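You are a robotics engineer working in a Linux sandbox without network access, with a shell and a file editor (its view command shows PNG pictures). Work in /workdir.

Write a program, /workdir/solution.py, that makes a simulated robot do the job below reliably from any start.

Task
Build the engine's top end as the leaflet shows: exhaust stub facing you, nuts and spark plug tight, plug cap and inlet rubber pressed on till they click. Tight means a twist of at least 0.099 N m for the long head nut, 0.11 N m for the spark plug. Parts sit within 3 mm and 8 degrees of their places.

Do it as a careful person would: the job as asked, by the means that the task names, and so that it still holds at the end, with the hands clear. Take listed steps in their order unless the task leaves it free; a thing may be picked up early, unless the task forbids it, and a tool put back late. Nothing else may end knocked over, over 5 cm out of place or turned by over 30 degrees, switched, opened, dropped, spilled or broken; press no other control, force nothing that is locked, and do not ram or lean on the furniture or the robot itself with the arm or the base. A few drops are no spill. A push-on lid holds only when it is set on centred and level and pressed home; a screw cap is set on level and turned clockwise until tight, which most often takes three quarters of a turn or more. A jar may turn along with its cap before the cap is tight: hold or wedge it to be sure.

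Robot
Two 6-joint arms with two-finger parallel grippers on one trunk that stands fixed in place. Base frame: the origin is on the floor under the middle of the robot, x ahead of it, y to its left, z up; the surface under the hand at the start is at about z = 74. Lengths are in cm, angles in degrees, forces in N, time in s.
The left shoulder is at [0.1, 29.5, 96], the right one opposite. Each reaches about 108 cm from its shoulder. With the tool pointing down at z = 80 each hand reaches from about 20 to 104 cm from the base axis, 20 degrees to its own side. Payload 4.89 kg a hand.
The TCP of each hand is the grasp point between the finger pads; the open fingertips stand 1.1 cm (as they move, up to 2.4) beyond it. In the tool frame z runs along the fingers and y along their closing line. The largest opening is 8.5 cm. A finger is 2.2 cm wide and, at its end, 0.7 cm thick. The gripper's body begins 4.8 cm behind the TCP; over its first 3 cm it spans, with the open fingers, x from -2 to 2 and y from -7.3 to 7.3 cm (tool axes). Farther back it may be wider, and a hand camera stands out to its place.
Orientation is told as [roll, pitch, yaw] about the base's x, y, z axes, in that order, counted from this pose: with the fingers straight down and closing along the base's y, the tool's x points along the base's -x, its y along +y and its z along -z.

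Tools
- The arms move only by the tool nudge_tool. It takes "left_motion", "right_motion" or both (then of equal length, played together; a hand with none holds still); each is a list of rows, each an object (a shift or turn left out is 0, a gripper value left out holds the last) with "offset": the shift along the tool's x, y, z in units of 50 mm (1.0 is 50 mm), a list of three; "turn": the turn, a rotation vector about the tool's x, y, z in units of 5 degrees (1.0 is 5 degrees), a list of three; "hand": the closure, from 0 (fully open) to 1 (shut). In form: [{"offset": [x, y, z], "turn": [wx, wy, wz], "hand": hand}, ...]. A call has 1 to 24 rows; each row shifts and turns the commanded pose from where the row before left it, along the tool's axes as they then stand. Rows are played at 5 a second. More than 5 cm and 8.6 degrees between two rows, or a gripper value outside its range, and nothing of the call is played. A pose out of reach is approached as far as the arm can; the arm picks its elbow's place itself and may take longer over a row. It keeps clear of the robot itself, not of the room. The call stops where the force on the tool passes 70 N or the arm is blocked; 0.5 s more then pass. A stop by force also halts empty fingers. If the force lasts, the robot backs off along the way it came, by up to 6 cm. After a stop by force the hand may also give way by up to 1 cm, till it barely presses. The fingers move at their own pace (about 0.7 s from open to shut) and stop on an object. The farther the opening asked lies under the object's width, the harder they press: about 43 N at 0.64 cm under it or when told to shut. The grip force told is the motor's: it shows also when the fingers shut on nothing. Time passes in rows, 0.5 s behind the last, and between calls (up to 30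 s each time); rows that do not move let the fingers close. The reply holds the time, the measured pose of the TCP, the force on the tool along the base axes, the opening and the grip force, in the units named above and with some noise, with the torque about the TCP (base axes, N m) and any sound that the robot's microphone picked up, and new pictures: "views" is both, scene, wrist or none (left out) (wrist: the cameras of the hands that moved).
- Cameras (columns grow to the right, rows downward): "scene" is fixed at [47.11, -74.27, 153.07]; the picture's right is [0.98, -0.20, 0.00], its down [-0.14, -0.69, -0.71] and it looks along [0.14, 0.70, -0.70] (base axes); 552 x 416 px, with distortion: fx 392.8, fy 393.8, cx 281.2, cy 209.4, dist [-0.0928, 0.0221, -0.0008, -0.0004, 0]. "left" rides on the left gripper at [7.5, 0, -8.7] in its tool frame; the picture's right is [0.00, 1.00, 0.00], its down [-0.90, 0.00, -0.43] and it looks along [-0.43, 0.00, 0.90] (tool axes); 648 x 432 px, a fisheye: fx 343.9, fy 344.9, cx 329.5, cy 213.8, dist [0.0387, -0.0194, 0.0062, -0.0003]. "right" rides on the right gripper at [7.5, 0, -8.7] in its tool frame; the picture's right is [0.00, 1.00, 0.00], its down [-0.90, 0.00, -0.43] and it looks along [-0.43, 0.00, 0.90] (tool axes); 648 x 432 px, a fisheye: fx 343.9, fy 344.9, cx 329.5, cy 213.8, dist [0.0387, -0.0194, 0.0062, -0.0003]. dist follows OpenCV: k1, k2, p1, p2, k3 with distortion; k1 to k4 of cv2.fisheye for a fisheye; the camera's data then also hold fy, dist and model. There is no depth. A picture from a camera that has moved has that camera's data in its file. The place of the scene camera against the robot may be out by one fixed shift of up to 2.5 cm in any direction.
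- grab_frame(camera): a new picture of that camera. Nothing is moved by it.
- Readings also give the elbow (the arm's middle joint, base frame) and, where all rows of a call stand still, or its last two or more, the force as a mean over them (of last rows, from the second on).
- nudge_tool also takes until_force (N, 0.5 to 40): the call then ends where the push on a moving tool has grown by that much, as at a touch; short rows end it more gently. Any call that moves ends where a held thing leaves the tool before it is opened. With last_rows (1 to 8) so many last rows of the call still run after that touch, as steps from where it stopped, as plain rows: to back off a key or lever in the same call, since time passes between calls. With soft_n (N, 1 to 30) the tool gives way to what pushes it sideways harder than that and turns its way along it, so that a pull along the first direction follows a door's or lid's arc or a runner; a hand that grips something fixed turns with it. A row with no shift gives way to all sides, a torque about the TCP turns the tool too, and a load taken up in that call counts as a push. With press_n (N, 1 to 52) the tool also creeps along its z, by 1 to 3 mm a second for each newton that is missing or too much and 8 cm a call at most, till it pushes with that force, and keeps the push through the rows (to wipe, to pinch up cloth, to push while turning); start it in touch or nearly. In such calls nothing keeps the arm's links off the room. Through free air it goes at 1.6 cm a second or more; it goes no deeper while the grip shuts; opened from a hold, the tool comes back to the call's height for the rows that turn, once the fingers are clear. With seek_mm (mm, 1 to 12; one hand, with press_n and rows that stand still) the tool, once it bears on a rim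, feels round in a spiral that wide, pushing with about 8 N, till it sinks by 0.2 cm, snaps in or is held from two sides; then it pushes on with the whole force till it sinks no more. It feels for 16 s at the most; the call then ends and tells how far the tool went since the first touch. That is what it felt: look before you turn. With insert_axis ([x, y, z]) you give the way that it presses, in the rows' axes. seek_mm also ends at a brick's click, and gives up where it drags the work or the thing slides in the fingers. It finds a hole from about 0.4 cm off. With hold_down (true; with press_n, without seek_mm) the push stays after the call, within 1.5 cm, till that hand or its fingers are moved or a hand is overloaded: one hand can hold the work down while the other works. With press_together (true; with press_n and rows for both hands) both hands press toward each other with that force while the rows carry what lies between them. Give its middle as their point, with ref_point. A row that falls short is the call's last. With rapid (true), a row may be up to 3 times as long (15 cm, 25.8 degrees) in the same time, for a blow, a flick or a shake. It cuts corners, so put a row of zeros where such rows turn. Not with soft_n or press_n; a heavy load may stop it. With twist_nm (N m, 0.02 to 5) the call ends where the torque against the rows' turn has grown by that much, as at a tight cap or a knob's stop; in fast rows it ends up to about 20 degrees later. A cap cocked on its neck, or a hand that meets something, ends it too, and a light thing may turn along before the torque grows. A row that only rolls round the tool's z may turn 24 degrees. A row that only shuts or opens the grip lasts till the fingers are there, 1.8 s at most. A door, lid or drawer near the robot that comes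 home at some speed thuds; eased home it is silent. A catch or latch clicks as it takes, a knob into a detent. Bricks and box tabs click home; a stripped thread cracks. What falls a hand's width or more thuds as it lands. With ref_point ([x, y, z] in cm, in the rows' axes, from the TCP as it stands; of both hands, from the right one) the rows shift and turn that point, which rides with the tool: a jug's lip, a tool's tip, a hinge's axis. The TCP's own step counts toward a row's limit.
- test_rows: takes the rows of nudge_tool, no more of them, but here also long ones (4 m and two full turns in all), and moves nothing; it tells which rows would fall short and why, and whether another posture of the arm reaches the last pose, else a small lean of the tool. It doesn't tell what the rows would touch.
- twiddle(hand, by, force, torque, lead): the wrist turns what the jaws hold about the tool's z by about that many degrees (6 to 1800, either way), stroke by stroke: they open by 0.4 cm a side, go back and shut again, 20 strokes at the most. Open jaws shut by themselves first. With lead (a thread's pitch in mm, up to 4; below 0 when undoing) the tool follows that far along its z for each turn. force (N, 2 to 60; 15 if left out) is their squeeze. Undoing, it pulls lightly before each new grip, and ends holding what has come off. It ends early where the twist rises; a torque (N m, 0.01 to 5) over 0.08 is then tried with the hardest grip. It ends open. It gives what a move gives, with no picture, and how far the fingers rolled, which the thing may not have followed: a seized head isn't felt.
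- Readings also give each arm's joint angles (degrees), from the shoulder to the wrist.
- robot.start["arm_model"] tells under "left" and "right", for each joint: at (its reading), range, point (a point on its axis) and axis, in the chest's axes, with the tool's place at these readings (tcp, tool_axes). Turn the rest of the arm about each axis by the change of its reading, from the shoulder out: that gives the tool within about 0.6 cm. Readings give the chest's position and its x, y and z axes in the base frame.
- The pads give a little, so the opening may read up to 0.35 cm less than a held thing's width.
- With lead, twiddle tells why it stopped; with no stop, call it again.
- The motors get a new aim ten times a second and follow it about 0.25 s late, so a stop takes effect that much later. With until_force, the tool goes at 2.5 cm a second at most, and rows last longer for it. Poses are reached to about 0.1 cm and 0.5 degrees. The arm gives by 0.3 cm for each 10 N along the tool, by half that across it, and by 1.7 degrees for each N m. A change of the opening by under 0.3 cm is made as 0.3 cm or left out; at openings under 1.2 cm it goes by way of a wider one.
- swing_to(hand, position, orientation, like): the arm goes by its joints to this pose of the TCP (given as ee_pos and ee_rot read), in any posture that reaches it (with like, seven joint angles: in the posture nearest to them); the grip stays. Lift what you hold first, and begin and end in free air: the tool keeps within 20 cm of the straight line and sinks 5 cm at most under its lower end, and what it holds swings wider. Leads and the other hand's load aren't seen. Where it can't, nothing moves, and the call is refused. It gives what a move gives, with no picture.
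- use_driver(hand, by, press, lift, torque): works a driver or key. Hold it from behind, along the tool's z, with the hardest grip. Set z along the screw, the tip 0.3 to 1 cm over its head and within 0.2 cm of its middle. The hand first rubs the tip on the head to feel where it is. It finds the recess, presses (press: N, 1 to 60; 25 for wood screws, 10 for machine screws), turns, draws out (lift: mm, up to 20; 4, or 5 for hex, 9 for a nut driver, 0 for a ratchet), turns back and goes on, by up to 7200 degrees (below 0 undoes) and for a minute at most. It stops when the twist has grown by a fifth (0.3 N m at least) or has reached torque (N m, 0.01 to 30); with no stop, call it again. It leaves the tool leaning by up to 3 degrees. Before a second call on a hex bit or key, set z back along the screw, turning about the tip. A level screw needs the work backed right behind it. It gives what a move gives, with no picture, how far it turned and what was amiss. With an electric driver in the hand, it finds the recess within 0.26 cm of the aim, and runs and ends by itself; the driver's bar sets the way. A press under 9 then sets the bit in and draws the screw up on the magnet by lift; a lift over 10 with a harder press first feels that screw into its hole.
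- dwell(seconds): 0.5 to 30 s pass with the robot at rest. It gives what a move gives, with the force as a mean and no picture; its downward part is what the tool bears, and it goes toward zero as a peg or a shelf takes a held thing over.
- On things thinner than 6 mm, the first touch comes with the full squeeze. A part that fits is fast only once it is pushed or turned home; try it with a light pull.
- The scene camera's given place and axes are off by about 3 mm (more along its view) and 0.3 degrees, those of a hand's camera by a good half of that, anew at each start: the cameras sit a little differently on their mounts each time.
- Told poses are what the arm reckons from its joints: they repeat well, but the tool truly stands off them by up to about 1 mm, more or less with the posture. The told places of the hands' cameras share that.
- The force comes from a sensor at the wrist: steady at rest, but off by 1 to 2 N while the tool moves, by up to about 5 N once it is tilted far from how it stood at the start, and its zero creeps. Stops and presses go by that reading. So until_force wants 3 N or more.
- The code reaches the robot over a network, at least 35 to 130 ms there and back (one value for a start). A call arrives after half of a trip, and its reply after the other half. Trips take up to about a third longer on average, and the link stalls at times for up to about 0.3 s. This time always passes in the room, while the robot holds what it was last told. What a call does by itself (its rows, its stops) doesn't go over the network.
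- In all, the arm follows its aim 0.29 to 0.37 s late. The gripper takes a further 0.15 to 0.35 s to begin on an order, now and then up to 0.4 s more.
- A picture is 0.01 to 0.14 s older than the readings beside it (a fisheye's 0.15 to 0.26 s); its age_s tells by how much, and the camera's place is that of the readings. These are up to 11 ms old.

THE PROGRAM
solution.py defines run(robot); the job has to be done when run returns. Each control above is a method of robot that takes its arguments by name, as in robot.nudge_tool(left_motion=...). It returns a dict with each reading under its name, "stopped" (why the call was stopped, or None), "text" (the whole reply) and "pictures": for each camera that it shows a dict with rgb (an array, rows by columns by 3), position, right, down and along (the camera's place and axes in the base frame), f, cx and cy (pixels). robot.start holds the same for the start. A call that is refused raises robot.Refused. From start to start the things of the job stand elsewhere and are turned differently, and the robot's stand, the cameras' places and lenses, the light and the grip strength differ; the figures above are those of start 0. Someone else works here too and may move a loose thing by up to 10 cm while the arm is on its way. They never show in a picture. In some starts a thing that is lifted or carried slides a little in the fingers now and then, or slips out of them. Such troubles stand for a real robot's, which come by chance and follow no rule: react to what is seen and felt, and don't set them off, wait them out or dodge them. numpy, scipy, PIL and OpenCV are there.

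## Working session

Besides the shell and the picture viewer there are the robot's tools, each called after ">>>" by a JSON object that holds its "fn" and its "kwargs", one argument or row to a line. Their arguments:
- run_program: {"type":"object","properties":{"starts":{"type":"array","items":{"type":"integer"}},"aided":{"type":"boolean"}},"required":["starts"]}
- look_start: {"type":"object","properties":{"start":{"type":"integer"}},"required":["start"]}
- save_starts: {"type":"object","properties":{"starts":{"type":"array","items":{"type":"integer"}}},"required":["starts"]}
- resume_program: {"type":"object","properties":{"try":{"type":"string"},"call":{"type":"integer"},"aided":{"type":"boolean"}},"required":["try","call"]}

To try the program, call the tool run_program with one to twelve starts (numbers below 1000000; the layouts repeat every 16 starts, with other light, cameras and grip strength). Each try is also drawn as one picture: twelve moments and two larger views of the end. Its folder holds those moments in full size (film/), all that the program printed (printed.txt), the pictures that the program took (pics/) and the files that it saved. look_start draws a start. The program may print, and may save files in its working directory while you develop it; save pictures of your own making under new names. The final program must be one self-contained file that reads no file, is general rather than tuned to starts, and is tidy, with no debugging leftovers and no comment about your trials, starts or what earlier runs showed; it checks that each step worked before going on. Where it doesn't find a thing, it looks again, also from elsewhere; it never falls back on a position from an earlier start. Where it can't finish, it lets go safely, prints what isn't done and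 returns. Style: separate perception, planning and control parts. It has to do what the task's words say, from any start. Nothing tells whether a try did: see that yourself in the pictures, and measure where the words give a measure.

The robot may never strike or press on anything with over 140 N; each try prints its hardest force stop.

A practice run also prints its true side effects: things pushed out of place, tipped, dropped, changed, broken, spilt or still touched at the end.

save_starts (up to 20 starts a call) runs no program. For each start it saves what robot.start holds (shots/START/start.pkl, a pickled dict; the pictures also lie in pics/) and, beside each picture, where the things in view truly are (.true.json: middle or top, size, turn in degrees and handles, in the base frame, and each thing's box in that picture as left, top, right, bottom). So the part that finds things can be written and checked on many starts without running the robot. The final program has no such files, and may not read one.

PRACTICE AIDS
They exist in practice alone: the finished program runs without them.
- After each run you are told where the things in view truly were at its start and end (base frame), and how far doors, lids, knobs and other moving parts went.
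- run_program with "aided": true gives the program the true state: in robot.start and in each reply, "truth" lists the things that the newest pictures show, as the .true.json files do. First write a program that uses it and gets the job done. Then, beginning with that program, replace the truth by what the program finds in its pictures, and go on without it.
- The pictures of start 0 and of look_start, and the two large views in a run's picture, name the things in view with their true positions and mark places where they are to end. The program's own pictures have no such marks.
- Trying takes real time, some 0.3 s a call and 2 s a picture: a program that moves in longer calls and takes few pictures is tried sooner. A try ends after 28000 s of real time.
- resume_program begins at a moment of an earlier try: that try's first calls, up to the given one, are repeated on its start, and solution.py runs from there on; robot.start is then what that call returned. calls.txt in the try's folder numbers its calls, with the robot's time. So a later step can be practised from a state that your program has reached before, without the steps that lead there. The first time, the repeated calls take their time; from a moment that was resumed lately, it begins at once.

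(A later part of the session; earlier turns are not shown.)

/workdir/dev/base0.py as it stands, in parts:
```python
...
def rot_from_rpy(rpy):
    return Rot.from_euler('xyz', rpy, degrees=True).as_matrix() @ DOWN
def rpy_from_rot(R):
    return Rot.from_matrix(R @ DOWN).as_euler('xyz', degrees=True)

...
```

View /workdir/v/a.png

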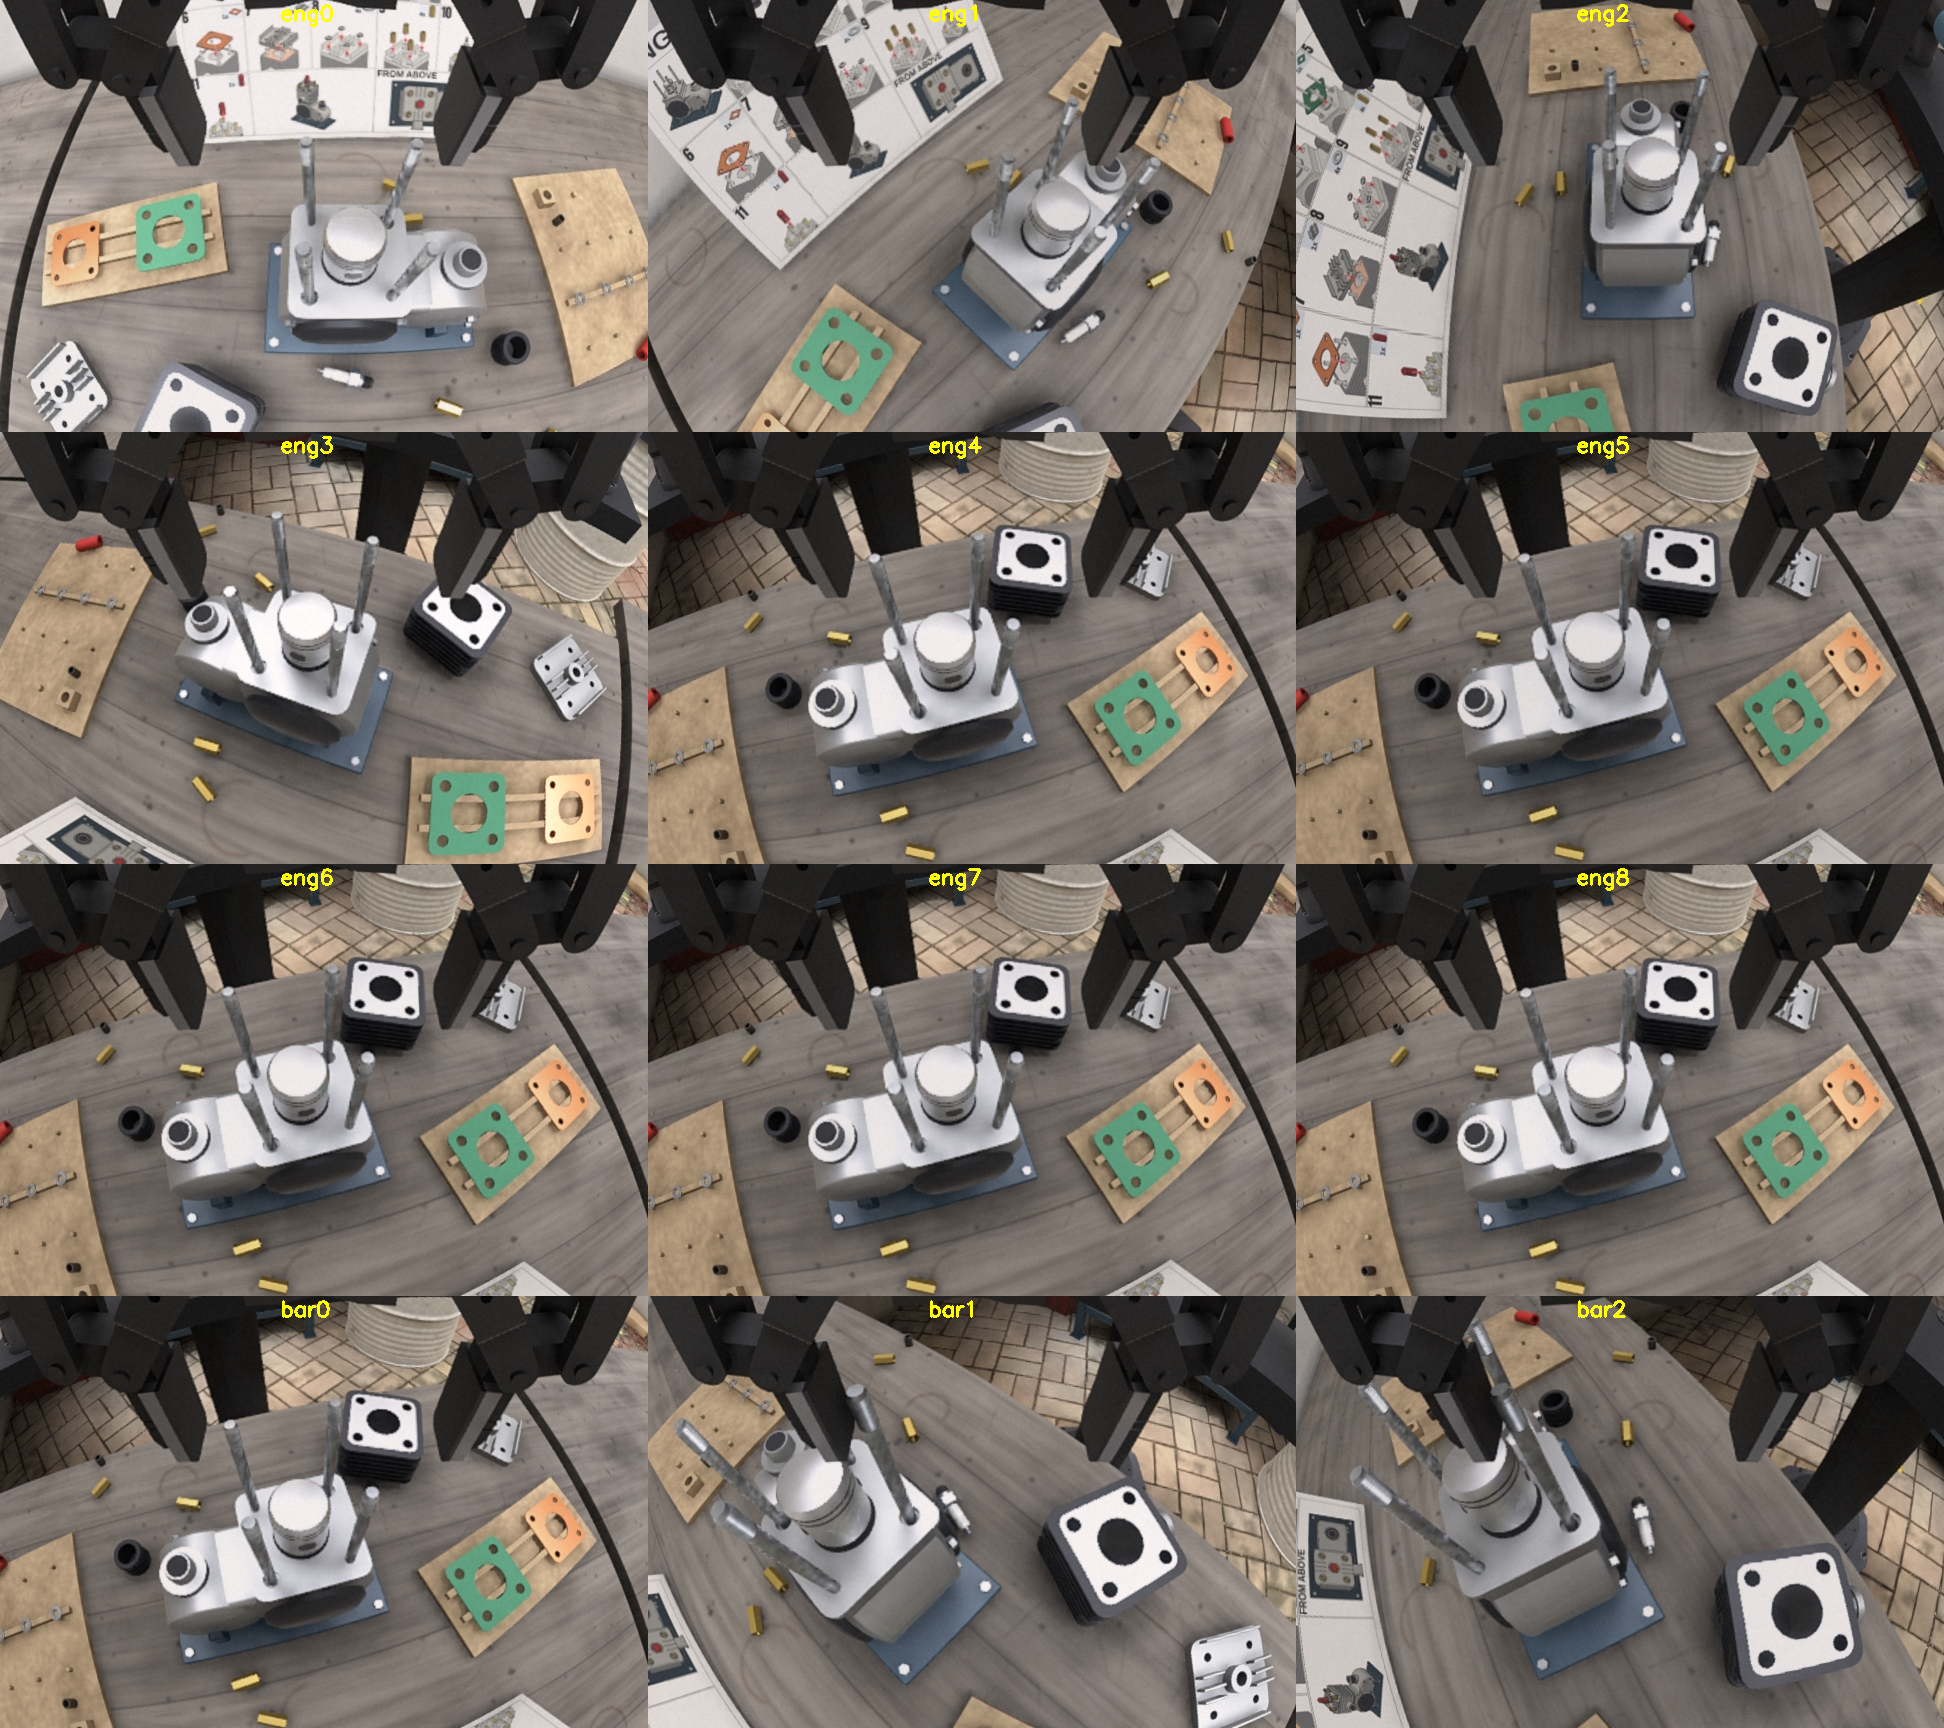

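View /workdir/v/b.png

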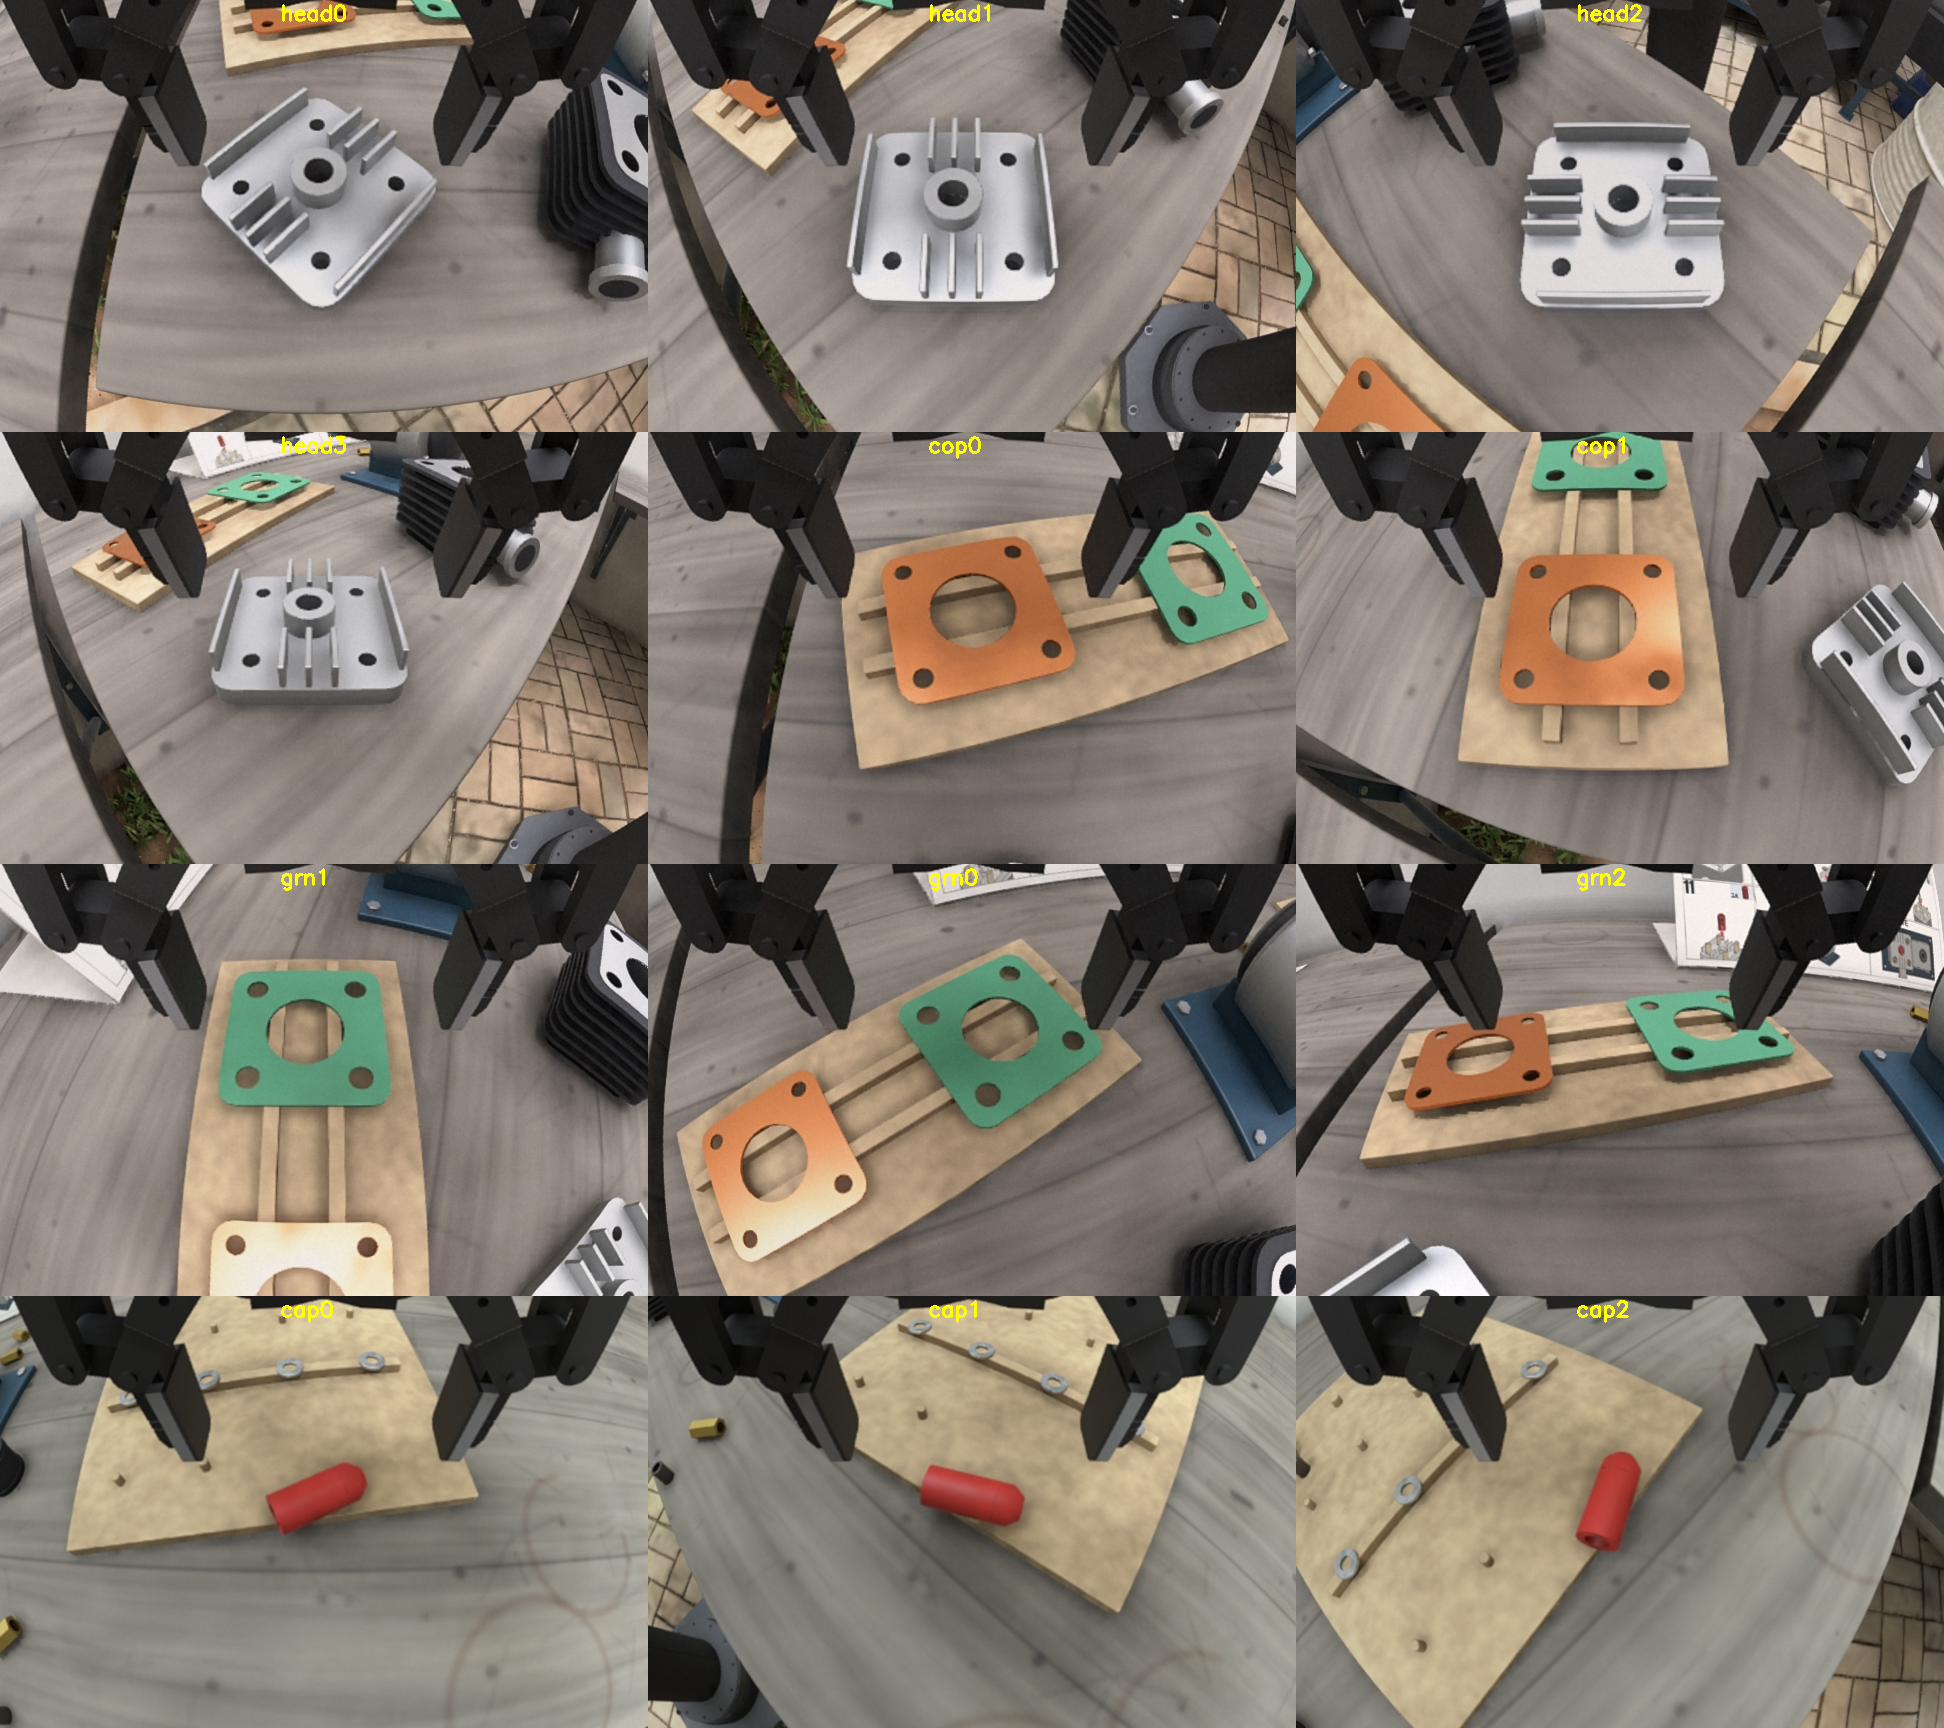

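View /workdir/v/c.png

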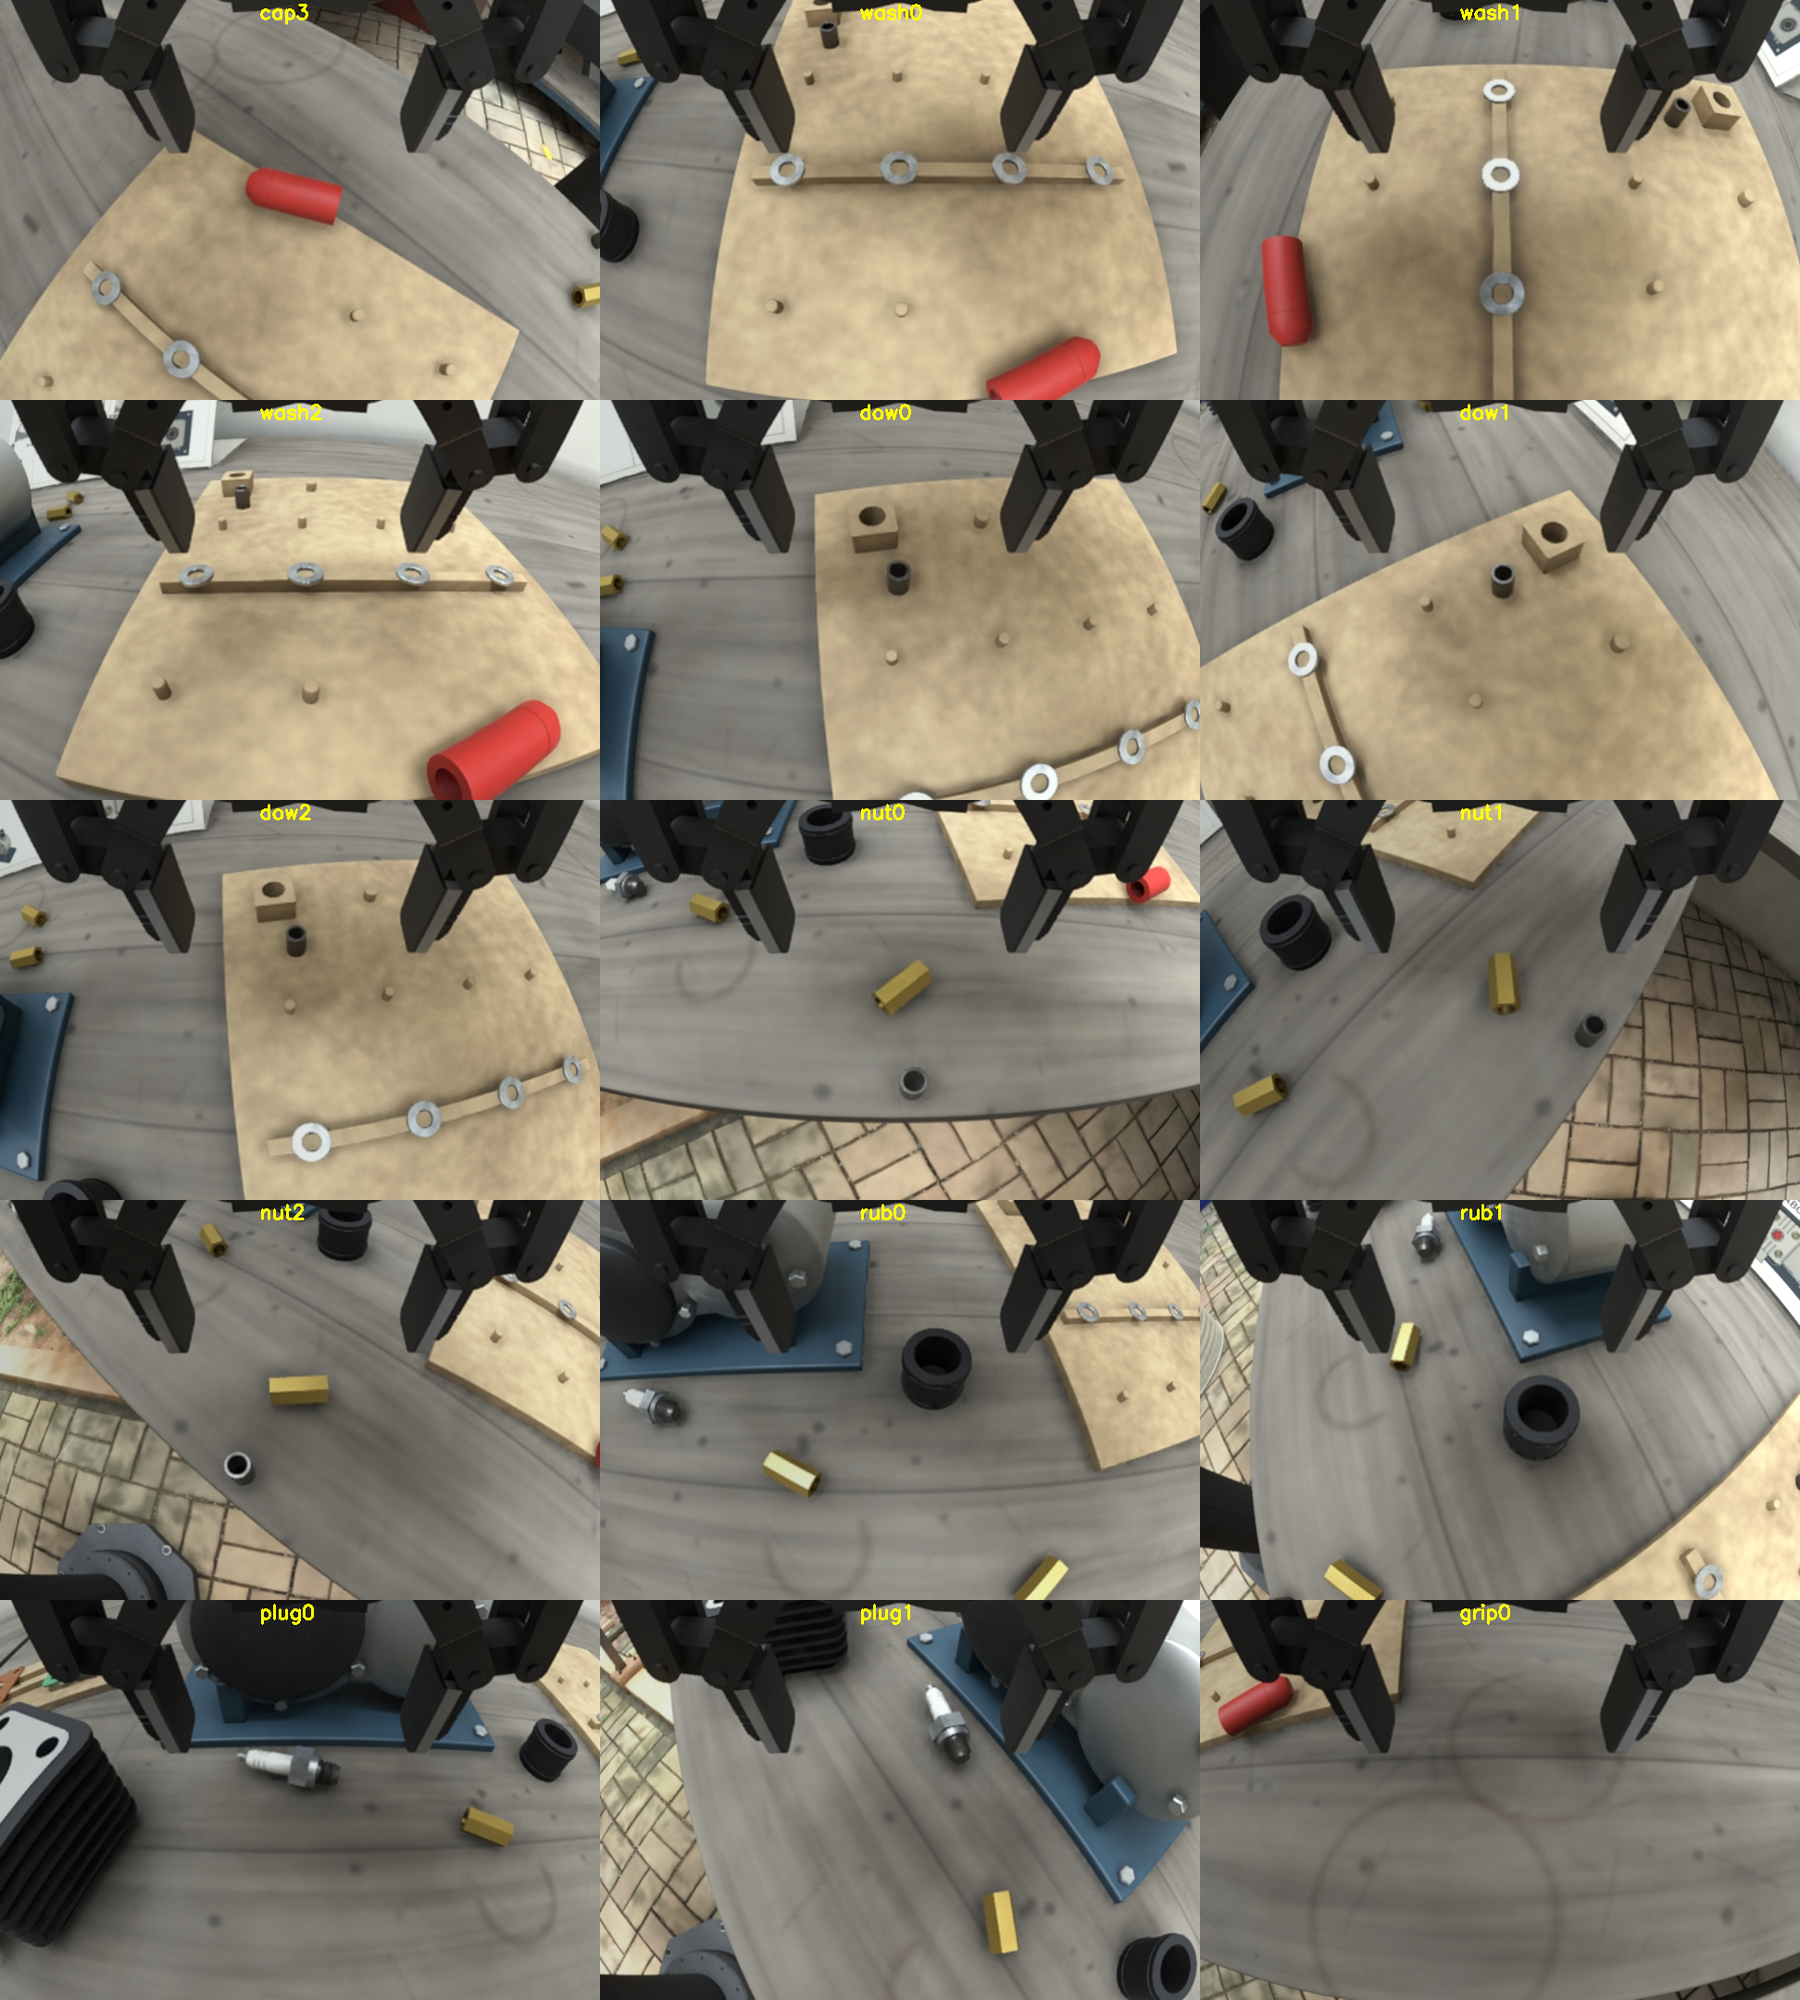

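```bash
cd /workdir
python3 - <<'E'
import sys; sys.path.insert(0,'dev')
from base0 import *
P=pickle.load(open('runs/004_start0/pics.pkl','rb'))
for side in ('left','right'):
    A=[];B=[]
    for n,p in P.items():
        if p['side']!=side: continue
        A.append(p['R'].T@(p['position']-p['tcp'])); B.append(np.array([p['right'],p['down'],p['along']])@p['R'])
    print(side,np.mean(A,0),np.std(A,0)); print(np.mean(B,0).round(4),np.std(B,0).round(4))
print(np.degrees(np.arctan2(0.4308,0.9024)))
import json
for s in range(16):
    d=pickle.load(open(f'shots/{s}/start.pkl','rb'))
    p=d['pictures']['left'];q=d['pictures']['right']; print(s,p['cx'],p['cy'],p['dist'],q['cx'],q['dist'],p['age_s'])
    if s>2: break
E
```

```text
left [ 7.48547607  0.01146545 -8.76742929] [0.04479958 0.05254623 0.01686604]
[[ 6.000e-04  1.000e+00  3.000e-04]
 [-9.028e-01  6.000e-04 -4.301e-01]
 [-4.301e-01  0.000e+00  9.028e-01]] [[0.0006 0.     0.0006]
 [0.0004 0.0005 0.0008]
 [0.0008 0.0007 0.0004]]
right [ 7.50630396 -0.08592438 -8.6169515 ] [0.05885546 0.04902843 0.01950013]
[[ 7.000e-04  1.000e+00 -3.000e-04]
 [-9.030e-01  5.000e-04 -4.297e-01]
 [-4.297e-01  6.000e-04  9.030e-01]] [[0.0006 0.     0.0006]
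 [0.0002 0.0006 0.0005]
 [0.0005 0.0006 0.0002]]
25.519511580395932
0 329.5 213.8 [ 0.0387 -0.0194  0.0062 -0.0003] 329.5 [ 0.0387 -0.0194  0.0062 -0.0003] 0.199
1 329.5 213.8 [ 0.0387 -0.0194  0.0062 -0.0003] 329.5 [ 0.0387 -0.0194  0.0062 -0.0003] 0.227
2 329.5 213.8 [ 0.0387 -0.0194  0.0062 -0.0003] 329.5 [ 0.0387 -0.0194  0.0062 -0.0003] 0.219
3 329.5 213.8 [ 0.0387 -0.0194  0.0062 -0.0003] 329.5 [ 0.0387 -0.0194  0.0062 -0.0003] 0.24
```

```bash
cd /workdir; python3 - <<'E'
import sys; sys.path.insert(0,'dev')
from base0 import *
np.set_printoptions(precision=3,suppress=True,linewidth=150)
P=pickle.load(open('runs/004_start0/pics.pkl','rb'))
a=np.radians(25.5); M=np.array([[0,1,0],[-np.cos(a),0,-np.sin(a)],[-np.sin(a),0,np.cos(a)]])
for n,p in P.items():
    if n in('eng5','eng6','eng7','eng8') or n.startswith('grip0.'): continue
    C=np.array([p['right'],p['down'],p['along']])
    dR=Rot.from_matrix(C.T@M@p['R'].T).as_rotvec(degrees=True)
    e=p['position']-p['tcp']-p['R']@np.array([7.5,0,-8.7])
    print(n.ljust(6),rpy_from_rot(p['R']).round(0),'base',e,'tool',p['R'].T@e,'rot base',dR,'tool',p['R'].T@dR)
for s in range(8):
    d=pickle.load(open(f'shots/{s}/start.pkl','rb'))
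    for c in ('left','right'):
        p=d['pictures'][c];R=rot_from_rpy(d[c+'_ee_rot']);C=np.array([p['right'],p['down'],p['along']])
        print(s,c,p['position']-d[c+'_ee_pos']-R@np.array([7.5,0,-8.7]),Rot.from_matrix(C.T@M@R.T).as_rotvec(degrees=True))
E
```

```text
eng0   [0. 0. 0.] base [ 0.03  -0.041  0.08 ] tool [-0.03  -0.041 -0.08 ] rot base [0.009 0.039 0.087] tool [-0.009  0.039 -0.087]
eng1   [ -0.   0. -45.] base [ 0.033 -0.073  0.07 ] tool [-0.075 -0.028 -0.07 ] rot base [0.008 0.054 0.049] tool [ 0.033  0.043 -0.049]
eng2   [ -0.   0. -90.] base [ 0.032 -0.08   0.06 ] tool [-0.08   0.032 -0.06 ] rot base [0.07  0.068 0.031] tool [ 0.068  0.07  -0.031]
eng3   [  -0.    0. -160.] base [ 0.03  -0.054  0.074] tool [ 0.01   0.061 -0.074] rot base [0.025 0.013 0.04 ] tool [ 0.028 -0.004 -0.04 ]
eng4   [ -0.   0. 165.] base [ 0.035 -0.078  0.054] tool [ 0.054  0.065 -0.054] rot base [-0.005  0.03   0.021] tool [-0.013 -0.028 -0.021]
bar0   [ -1.   0. 164.] base [ 0.01  -0.045  0.1  ] tool [ 0.022  0.038 -0.1  ] rot base [0.01  0.005 0.004] tool [ 0.008 -0.008 -0.004]
bar1   [   2.    1. -137.] base [ 0.036 -0.066  0.063] tool [-0.018  0.075 -0.06 ] rot base [0.085 0.045 0.044] tool [ 0.093  0.027 -0.043]
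bar2   [   7.   -2. -117.] base [ 0.028 -0.064  0.077] tool [-0.047  0.063 -0.068] rot base [0.054 0.044 0.052] tool [ 0.062  0.035 -0.049]
head0  [ 0. -0. -0.] base [-0.01  -0.071  0.086] tool [ 0.009 -0.07  -0.087] rot base [0.051 0.068 0.062] tool [-0.051  0.068 -0.062]
head1  [ -0.  -0. -44.] base [-0.007 -0.053  0.063] tool [-0.032 -0.044 -0.063] rot base [0.029 0.075 0.07 ] tool [ 0.03   0.074 -0.07 ]
head2  [  -0.    0. -134.] base [ 0.015 -0.051  0.07 ] tool [-0.026  0.046 -0.07 ] rot base [ 0.02  -0.014 -0.01 ] tool [0.004 0.024 0.01 ]
head3  [  0. -20. -45.] base [ 0.038 -0.058  0.062] tool [-0.085 -0.015 -0.035] rot base [0.042 0.078 0.095] tool [-0.01   0.085 -0.097]
cop0   [0. 0. 0.] base [-0.    -0.049  0.06 ] tool [ 0.    -0.049 -0.06 ] rot base [-0.047  0.039  0.005] tool [ 0.047  0.039 -0.005]
cop1   [ -0.  -0. -76.] base [ 0.007 -0.06   0.086] tool [-0.061 -0.008 -0.086] rot base [ 0.055  0.085 -0.008] tool [0.07  0.074 0.008]
grn1   [ -0.   0. -76.] base [ 0.026 -0.066  0.057] tool [-0.07   0.009 -0.057] rot base [ 0.059  0.048 -0.008] tool [0.032 0.069 0.008]
grn0   [ -0.   0. -20.] base [ 0.003 -0.079  0.09 ] tool [-0.03  -0.074 -0.09 ] rot base [0.048 0.074 0.08 ] tool [-0.02   0.086 -0.08 ]
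grn2   [  0. -25.   0.] base [-0.008 -0.071  0.063] tool [-0.02  -0.071 -0.061] rot base [0.031 0.036 0.059] tool [-0.053  0.036 -0.04 ]
cap0   [ 0. -0.  0.] base [ 0.005 -0.07  -0.077] tool [-0.005 -0.07   0.077] rot base [-0.027  0.093  0.037] tool [ 0.027  0.093 -0.037]
cap1   [ 0.  0. 43.] base [ 0.026 -0.125 -0.09 ] tool [ 0.067 -0.11   0.09 ] rot base [0.01  0.024 0.072] tool [-0.023  0.011 -0.072]
cap2   [  0.  -0. -47.] base [ 0.024 -0.138 -0.087] tool [-0.117 -0.077  0.087] rot base [ 0.022  0.054 -0.004] tool [0.025 0.053 0.004]
cap3   [  -0.    0. -137.] base [ 0.031 -0.114 -0.076] tool [-0.054  0.105  0.076] rot base [0.033 0.072 0.084] tool [ 0.073 -0.031 -0.084]
wash0  [-0.  1.  8.] base [ 0.005 -0.085 -0.085] tool [ 0.006 -0.084  0.085] rot base [-0.029  0.044 -0.015] tool [0.023 0.048 0.015]
wash1  [-0.  0. 98.] base [ 0.021 -0.109 -0.126] tool [ 0.11  -0.005  0.126] rot base [-0.016  0.091  0.024] tool [-0.092  0.003 -0.025]
wash2  [  0. -25.   8.] base [-0.012 -0.125 -0.085] tool [ 0.062 -0.123  0.064] rot base [0.016 0.033 0.021] tool [-0.028  0.03  -0.01 ]
dow0   [-0.  0.  0.] base [ 0.02  -0.112 -0.11 ] tool [-0.02  -0.112  0.11 ] rot base [0.039 0.037 0.022] tool [-0.039  0.037 -0.022]
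dow1   [-0.  0. 70.] base [ 0.009 -0.107 -0.08 ] tool [ 0.098 -0.045  0.08 ] rot base [0.019 0.093 0.004] tool [-0.094  0.015 -0.004]
dow2   [0. 0. 0.] base [ 0.024 -0.127 -0.069] tool [-0.024 -0.127  0.069] rot base [0.04  0.019 0.059] tool [-0.04   0.019 -0.059]
nut0   [-0. -0.  0.] base [ 0.03  -0.107 -0.084] tool [-0.03  -0.107  0.084] rot base [0.024 0.081 0.032] tool [-0.024  0.08  -0.032]
nut1   [  0.  -0. -52.] base [ 0.005 -0.098 -0.064] tool [-0.081 -0.056  0.064] rot base [0.081 0.048 0.01 ] tool [-0.012  0.094 -0.01 ]
nut2   [ 0. -0. 38.] base [ 0.016 -0.094 -0.064] tool [ 0.045 -0.083  0.064] rot base [-0.013  0.08   0.013] tool [-0.039  0.071 -0.013]
rub0   [ 0. -0. -0.] base [ 0.025 -0.109 -0.057] tool [-0.026 -0.109  0.057] rot base [-0.02   0.068  0.031] tool [ 0.02   0.068 -0.031]
rub1   [-0. -0. 70.] base [ 0.038 -0.134 -0.057] tool [ 0.113 -0.081  0.057] rot base [-0.044  0.054  0.01 ] tool [-0.036  0.06  -0.01 ]
plug0  [  0. -10.   0.] base [ 0.017 -0.099 -0.115] tool [ 0.004 -0.099  0.116] rot base [ 0.025  0.02  -0.   ] tool [-0.024  0.02   0.004]
plug1  [-0.  0. 60.] base [ 0.025 -0.131 -0.079] tool [ 0.1   -0.087  0.08 ] rot base [-0.016  0.059  0.061] tool [-0.043  0.043 -0.061]
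grip0  [-0.  0. -0.] base [-0.    -0.108 -0.06 ] tool [-0.    -0.108  0.06 ] rot base [0.017 0.057 0.052] tool [-0.017  0.057 -0.052]
grip1.0 [-0.  0. -0.] base [ 0.02  -0.128 -0.08 ] tool [-0.02  -0.128  0.08 ] rot base [0.028 0.101 0.072] tool [-0.028  0.101 -0.072]
0 left [-0.005 -0.098  0.033] [ 0.054  0.037 -0.016]
0 right [ 0.015 -0.11  -0.077] [-0.004  0.08   0.042]
1 left [-0.01 -0.04  0.07] [ 0.04   0.057 -0.021]
1 right [-0.04 -0.1  -0.08] [ 0.025  0.063 -0.045]
2 left [-0.07   0.052  0.03 ] [0.071 0.011 0.   ]
2 right [ 0.03   0.102 -0.1  ] [ 0.042  0.045 -0.061]
3 left [-0.06 -0.03  0.04] [-0.013 -0.037  0.042]
3 right [-0.11 -0.02 -0.08] [-0.031  0.014  0.029]
4 left [-0.06  0.02  0.08] [-0.012 -0.045  0.064]
4 right [-0.09  0.05 -0.1 ] [ 0.027  0.001 -0.023]
5 left [-0.055  0.027  0.077] [ 0.097 -0.017  0.056]
5 right [-0.14  0.05 -0.11] [ 0.058 -0.007  0.022]
6 left [0.04  0.033 0.06 ] [-0.011  0.019 -0.066]
6 right [ 0.1   0.05 -0.06] [ 0.009  0.052 -0.031]
7 left [-0.08 -0.01  0.07] [ 0.055  0.057 -0.017]
7 right [-0.14  0.01 -0.1 ] [0.018 0.034 0.016]
```

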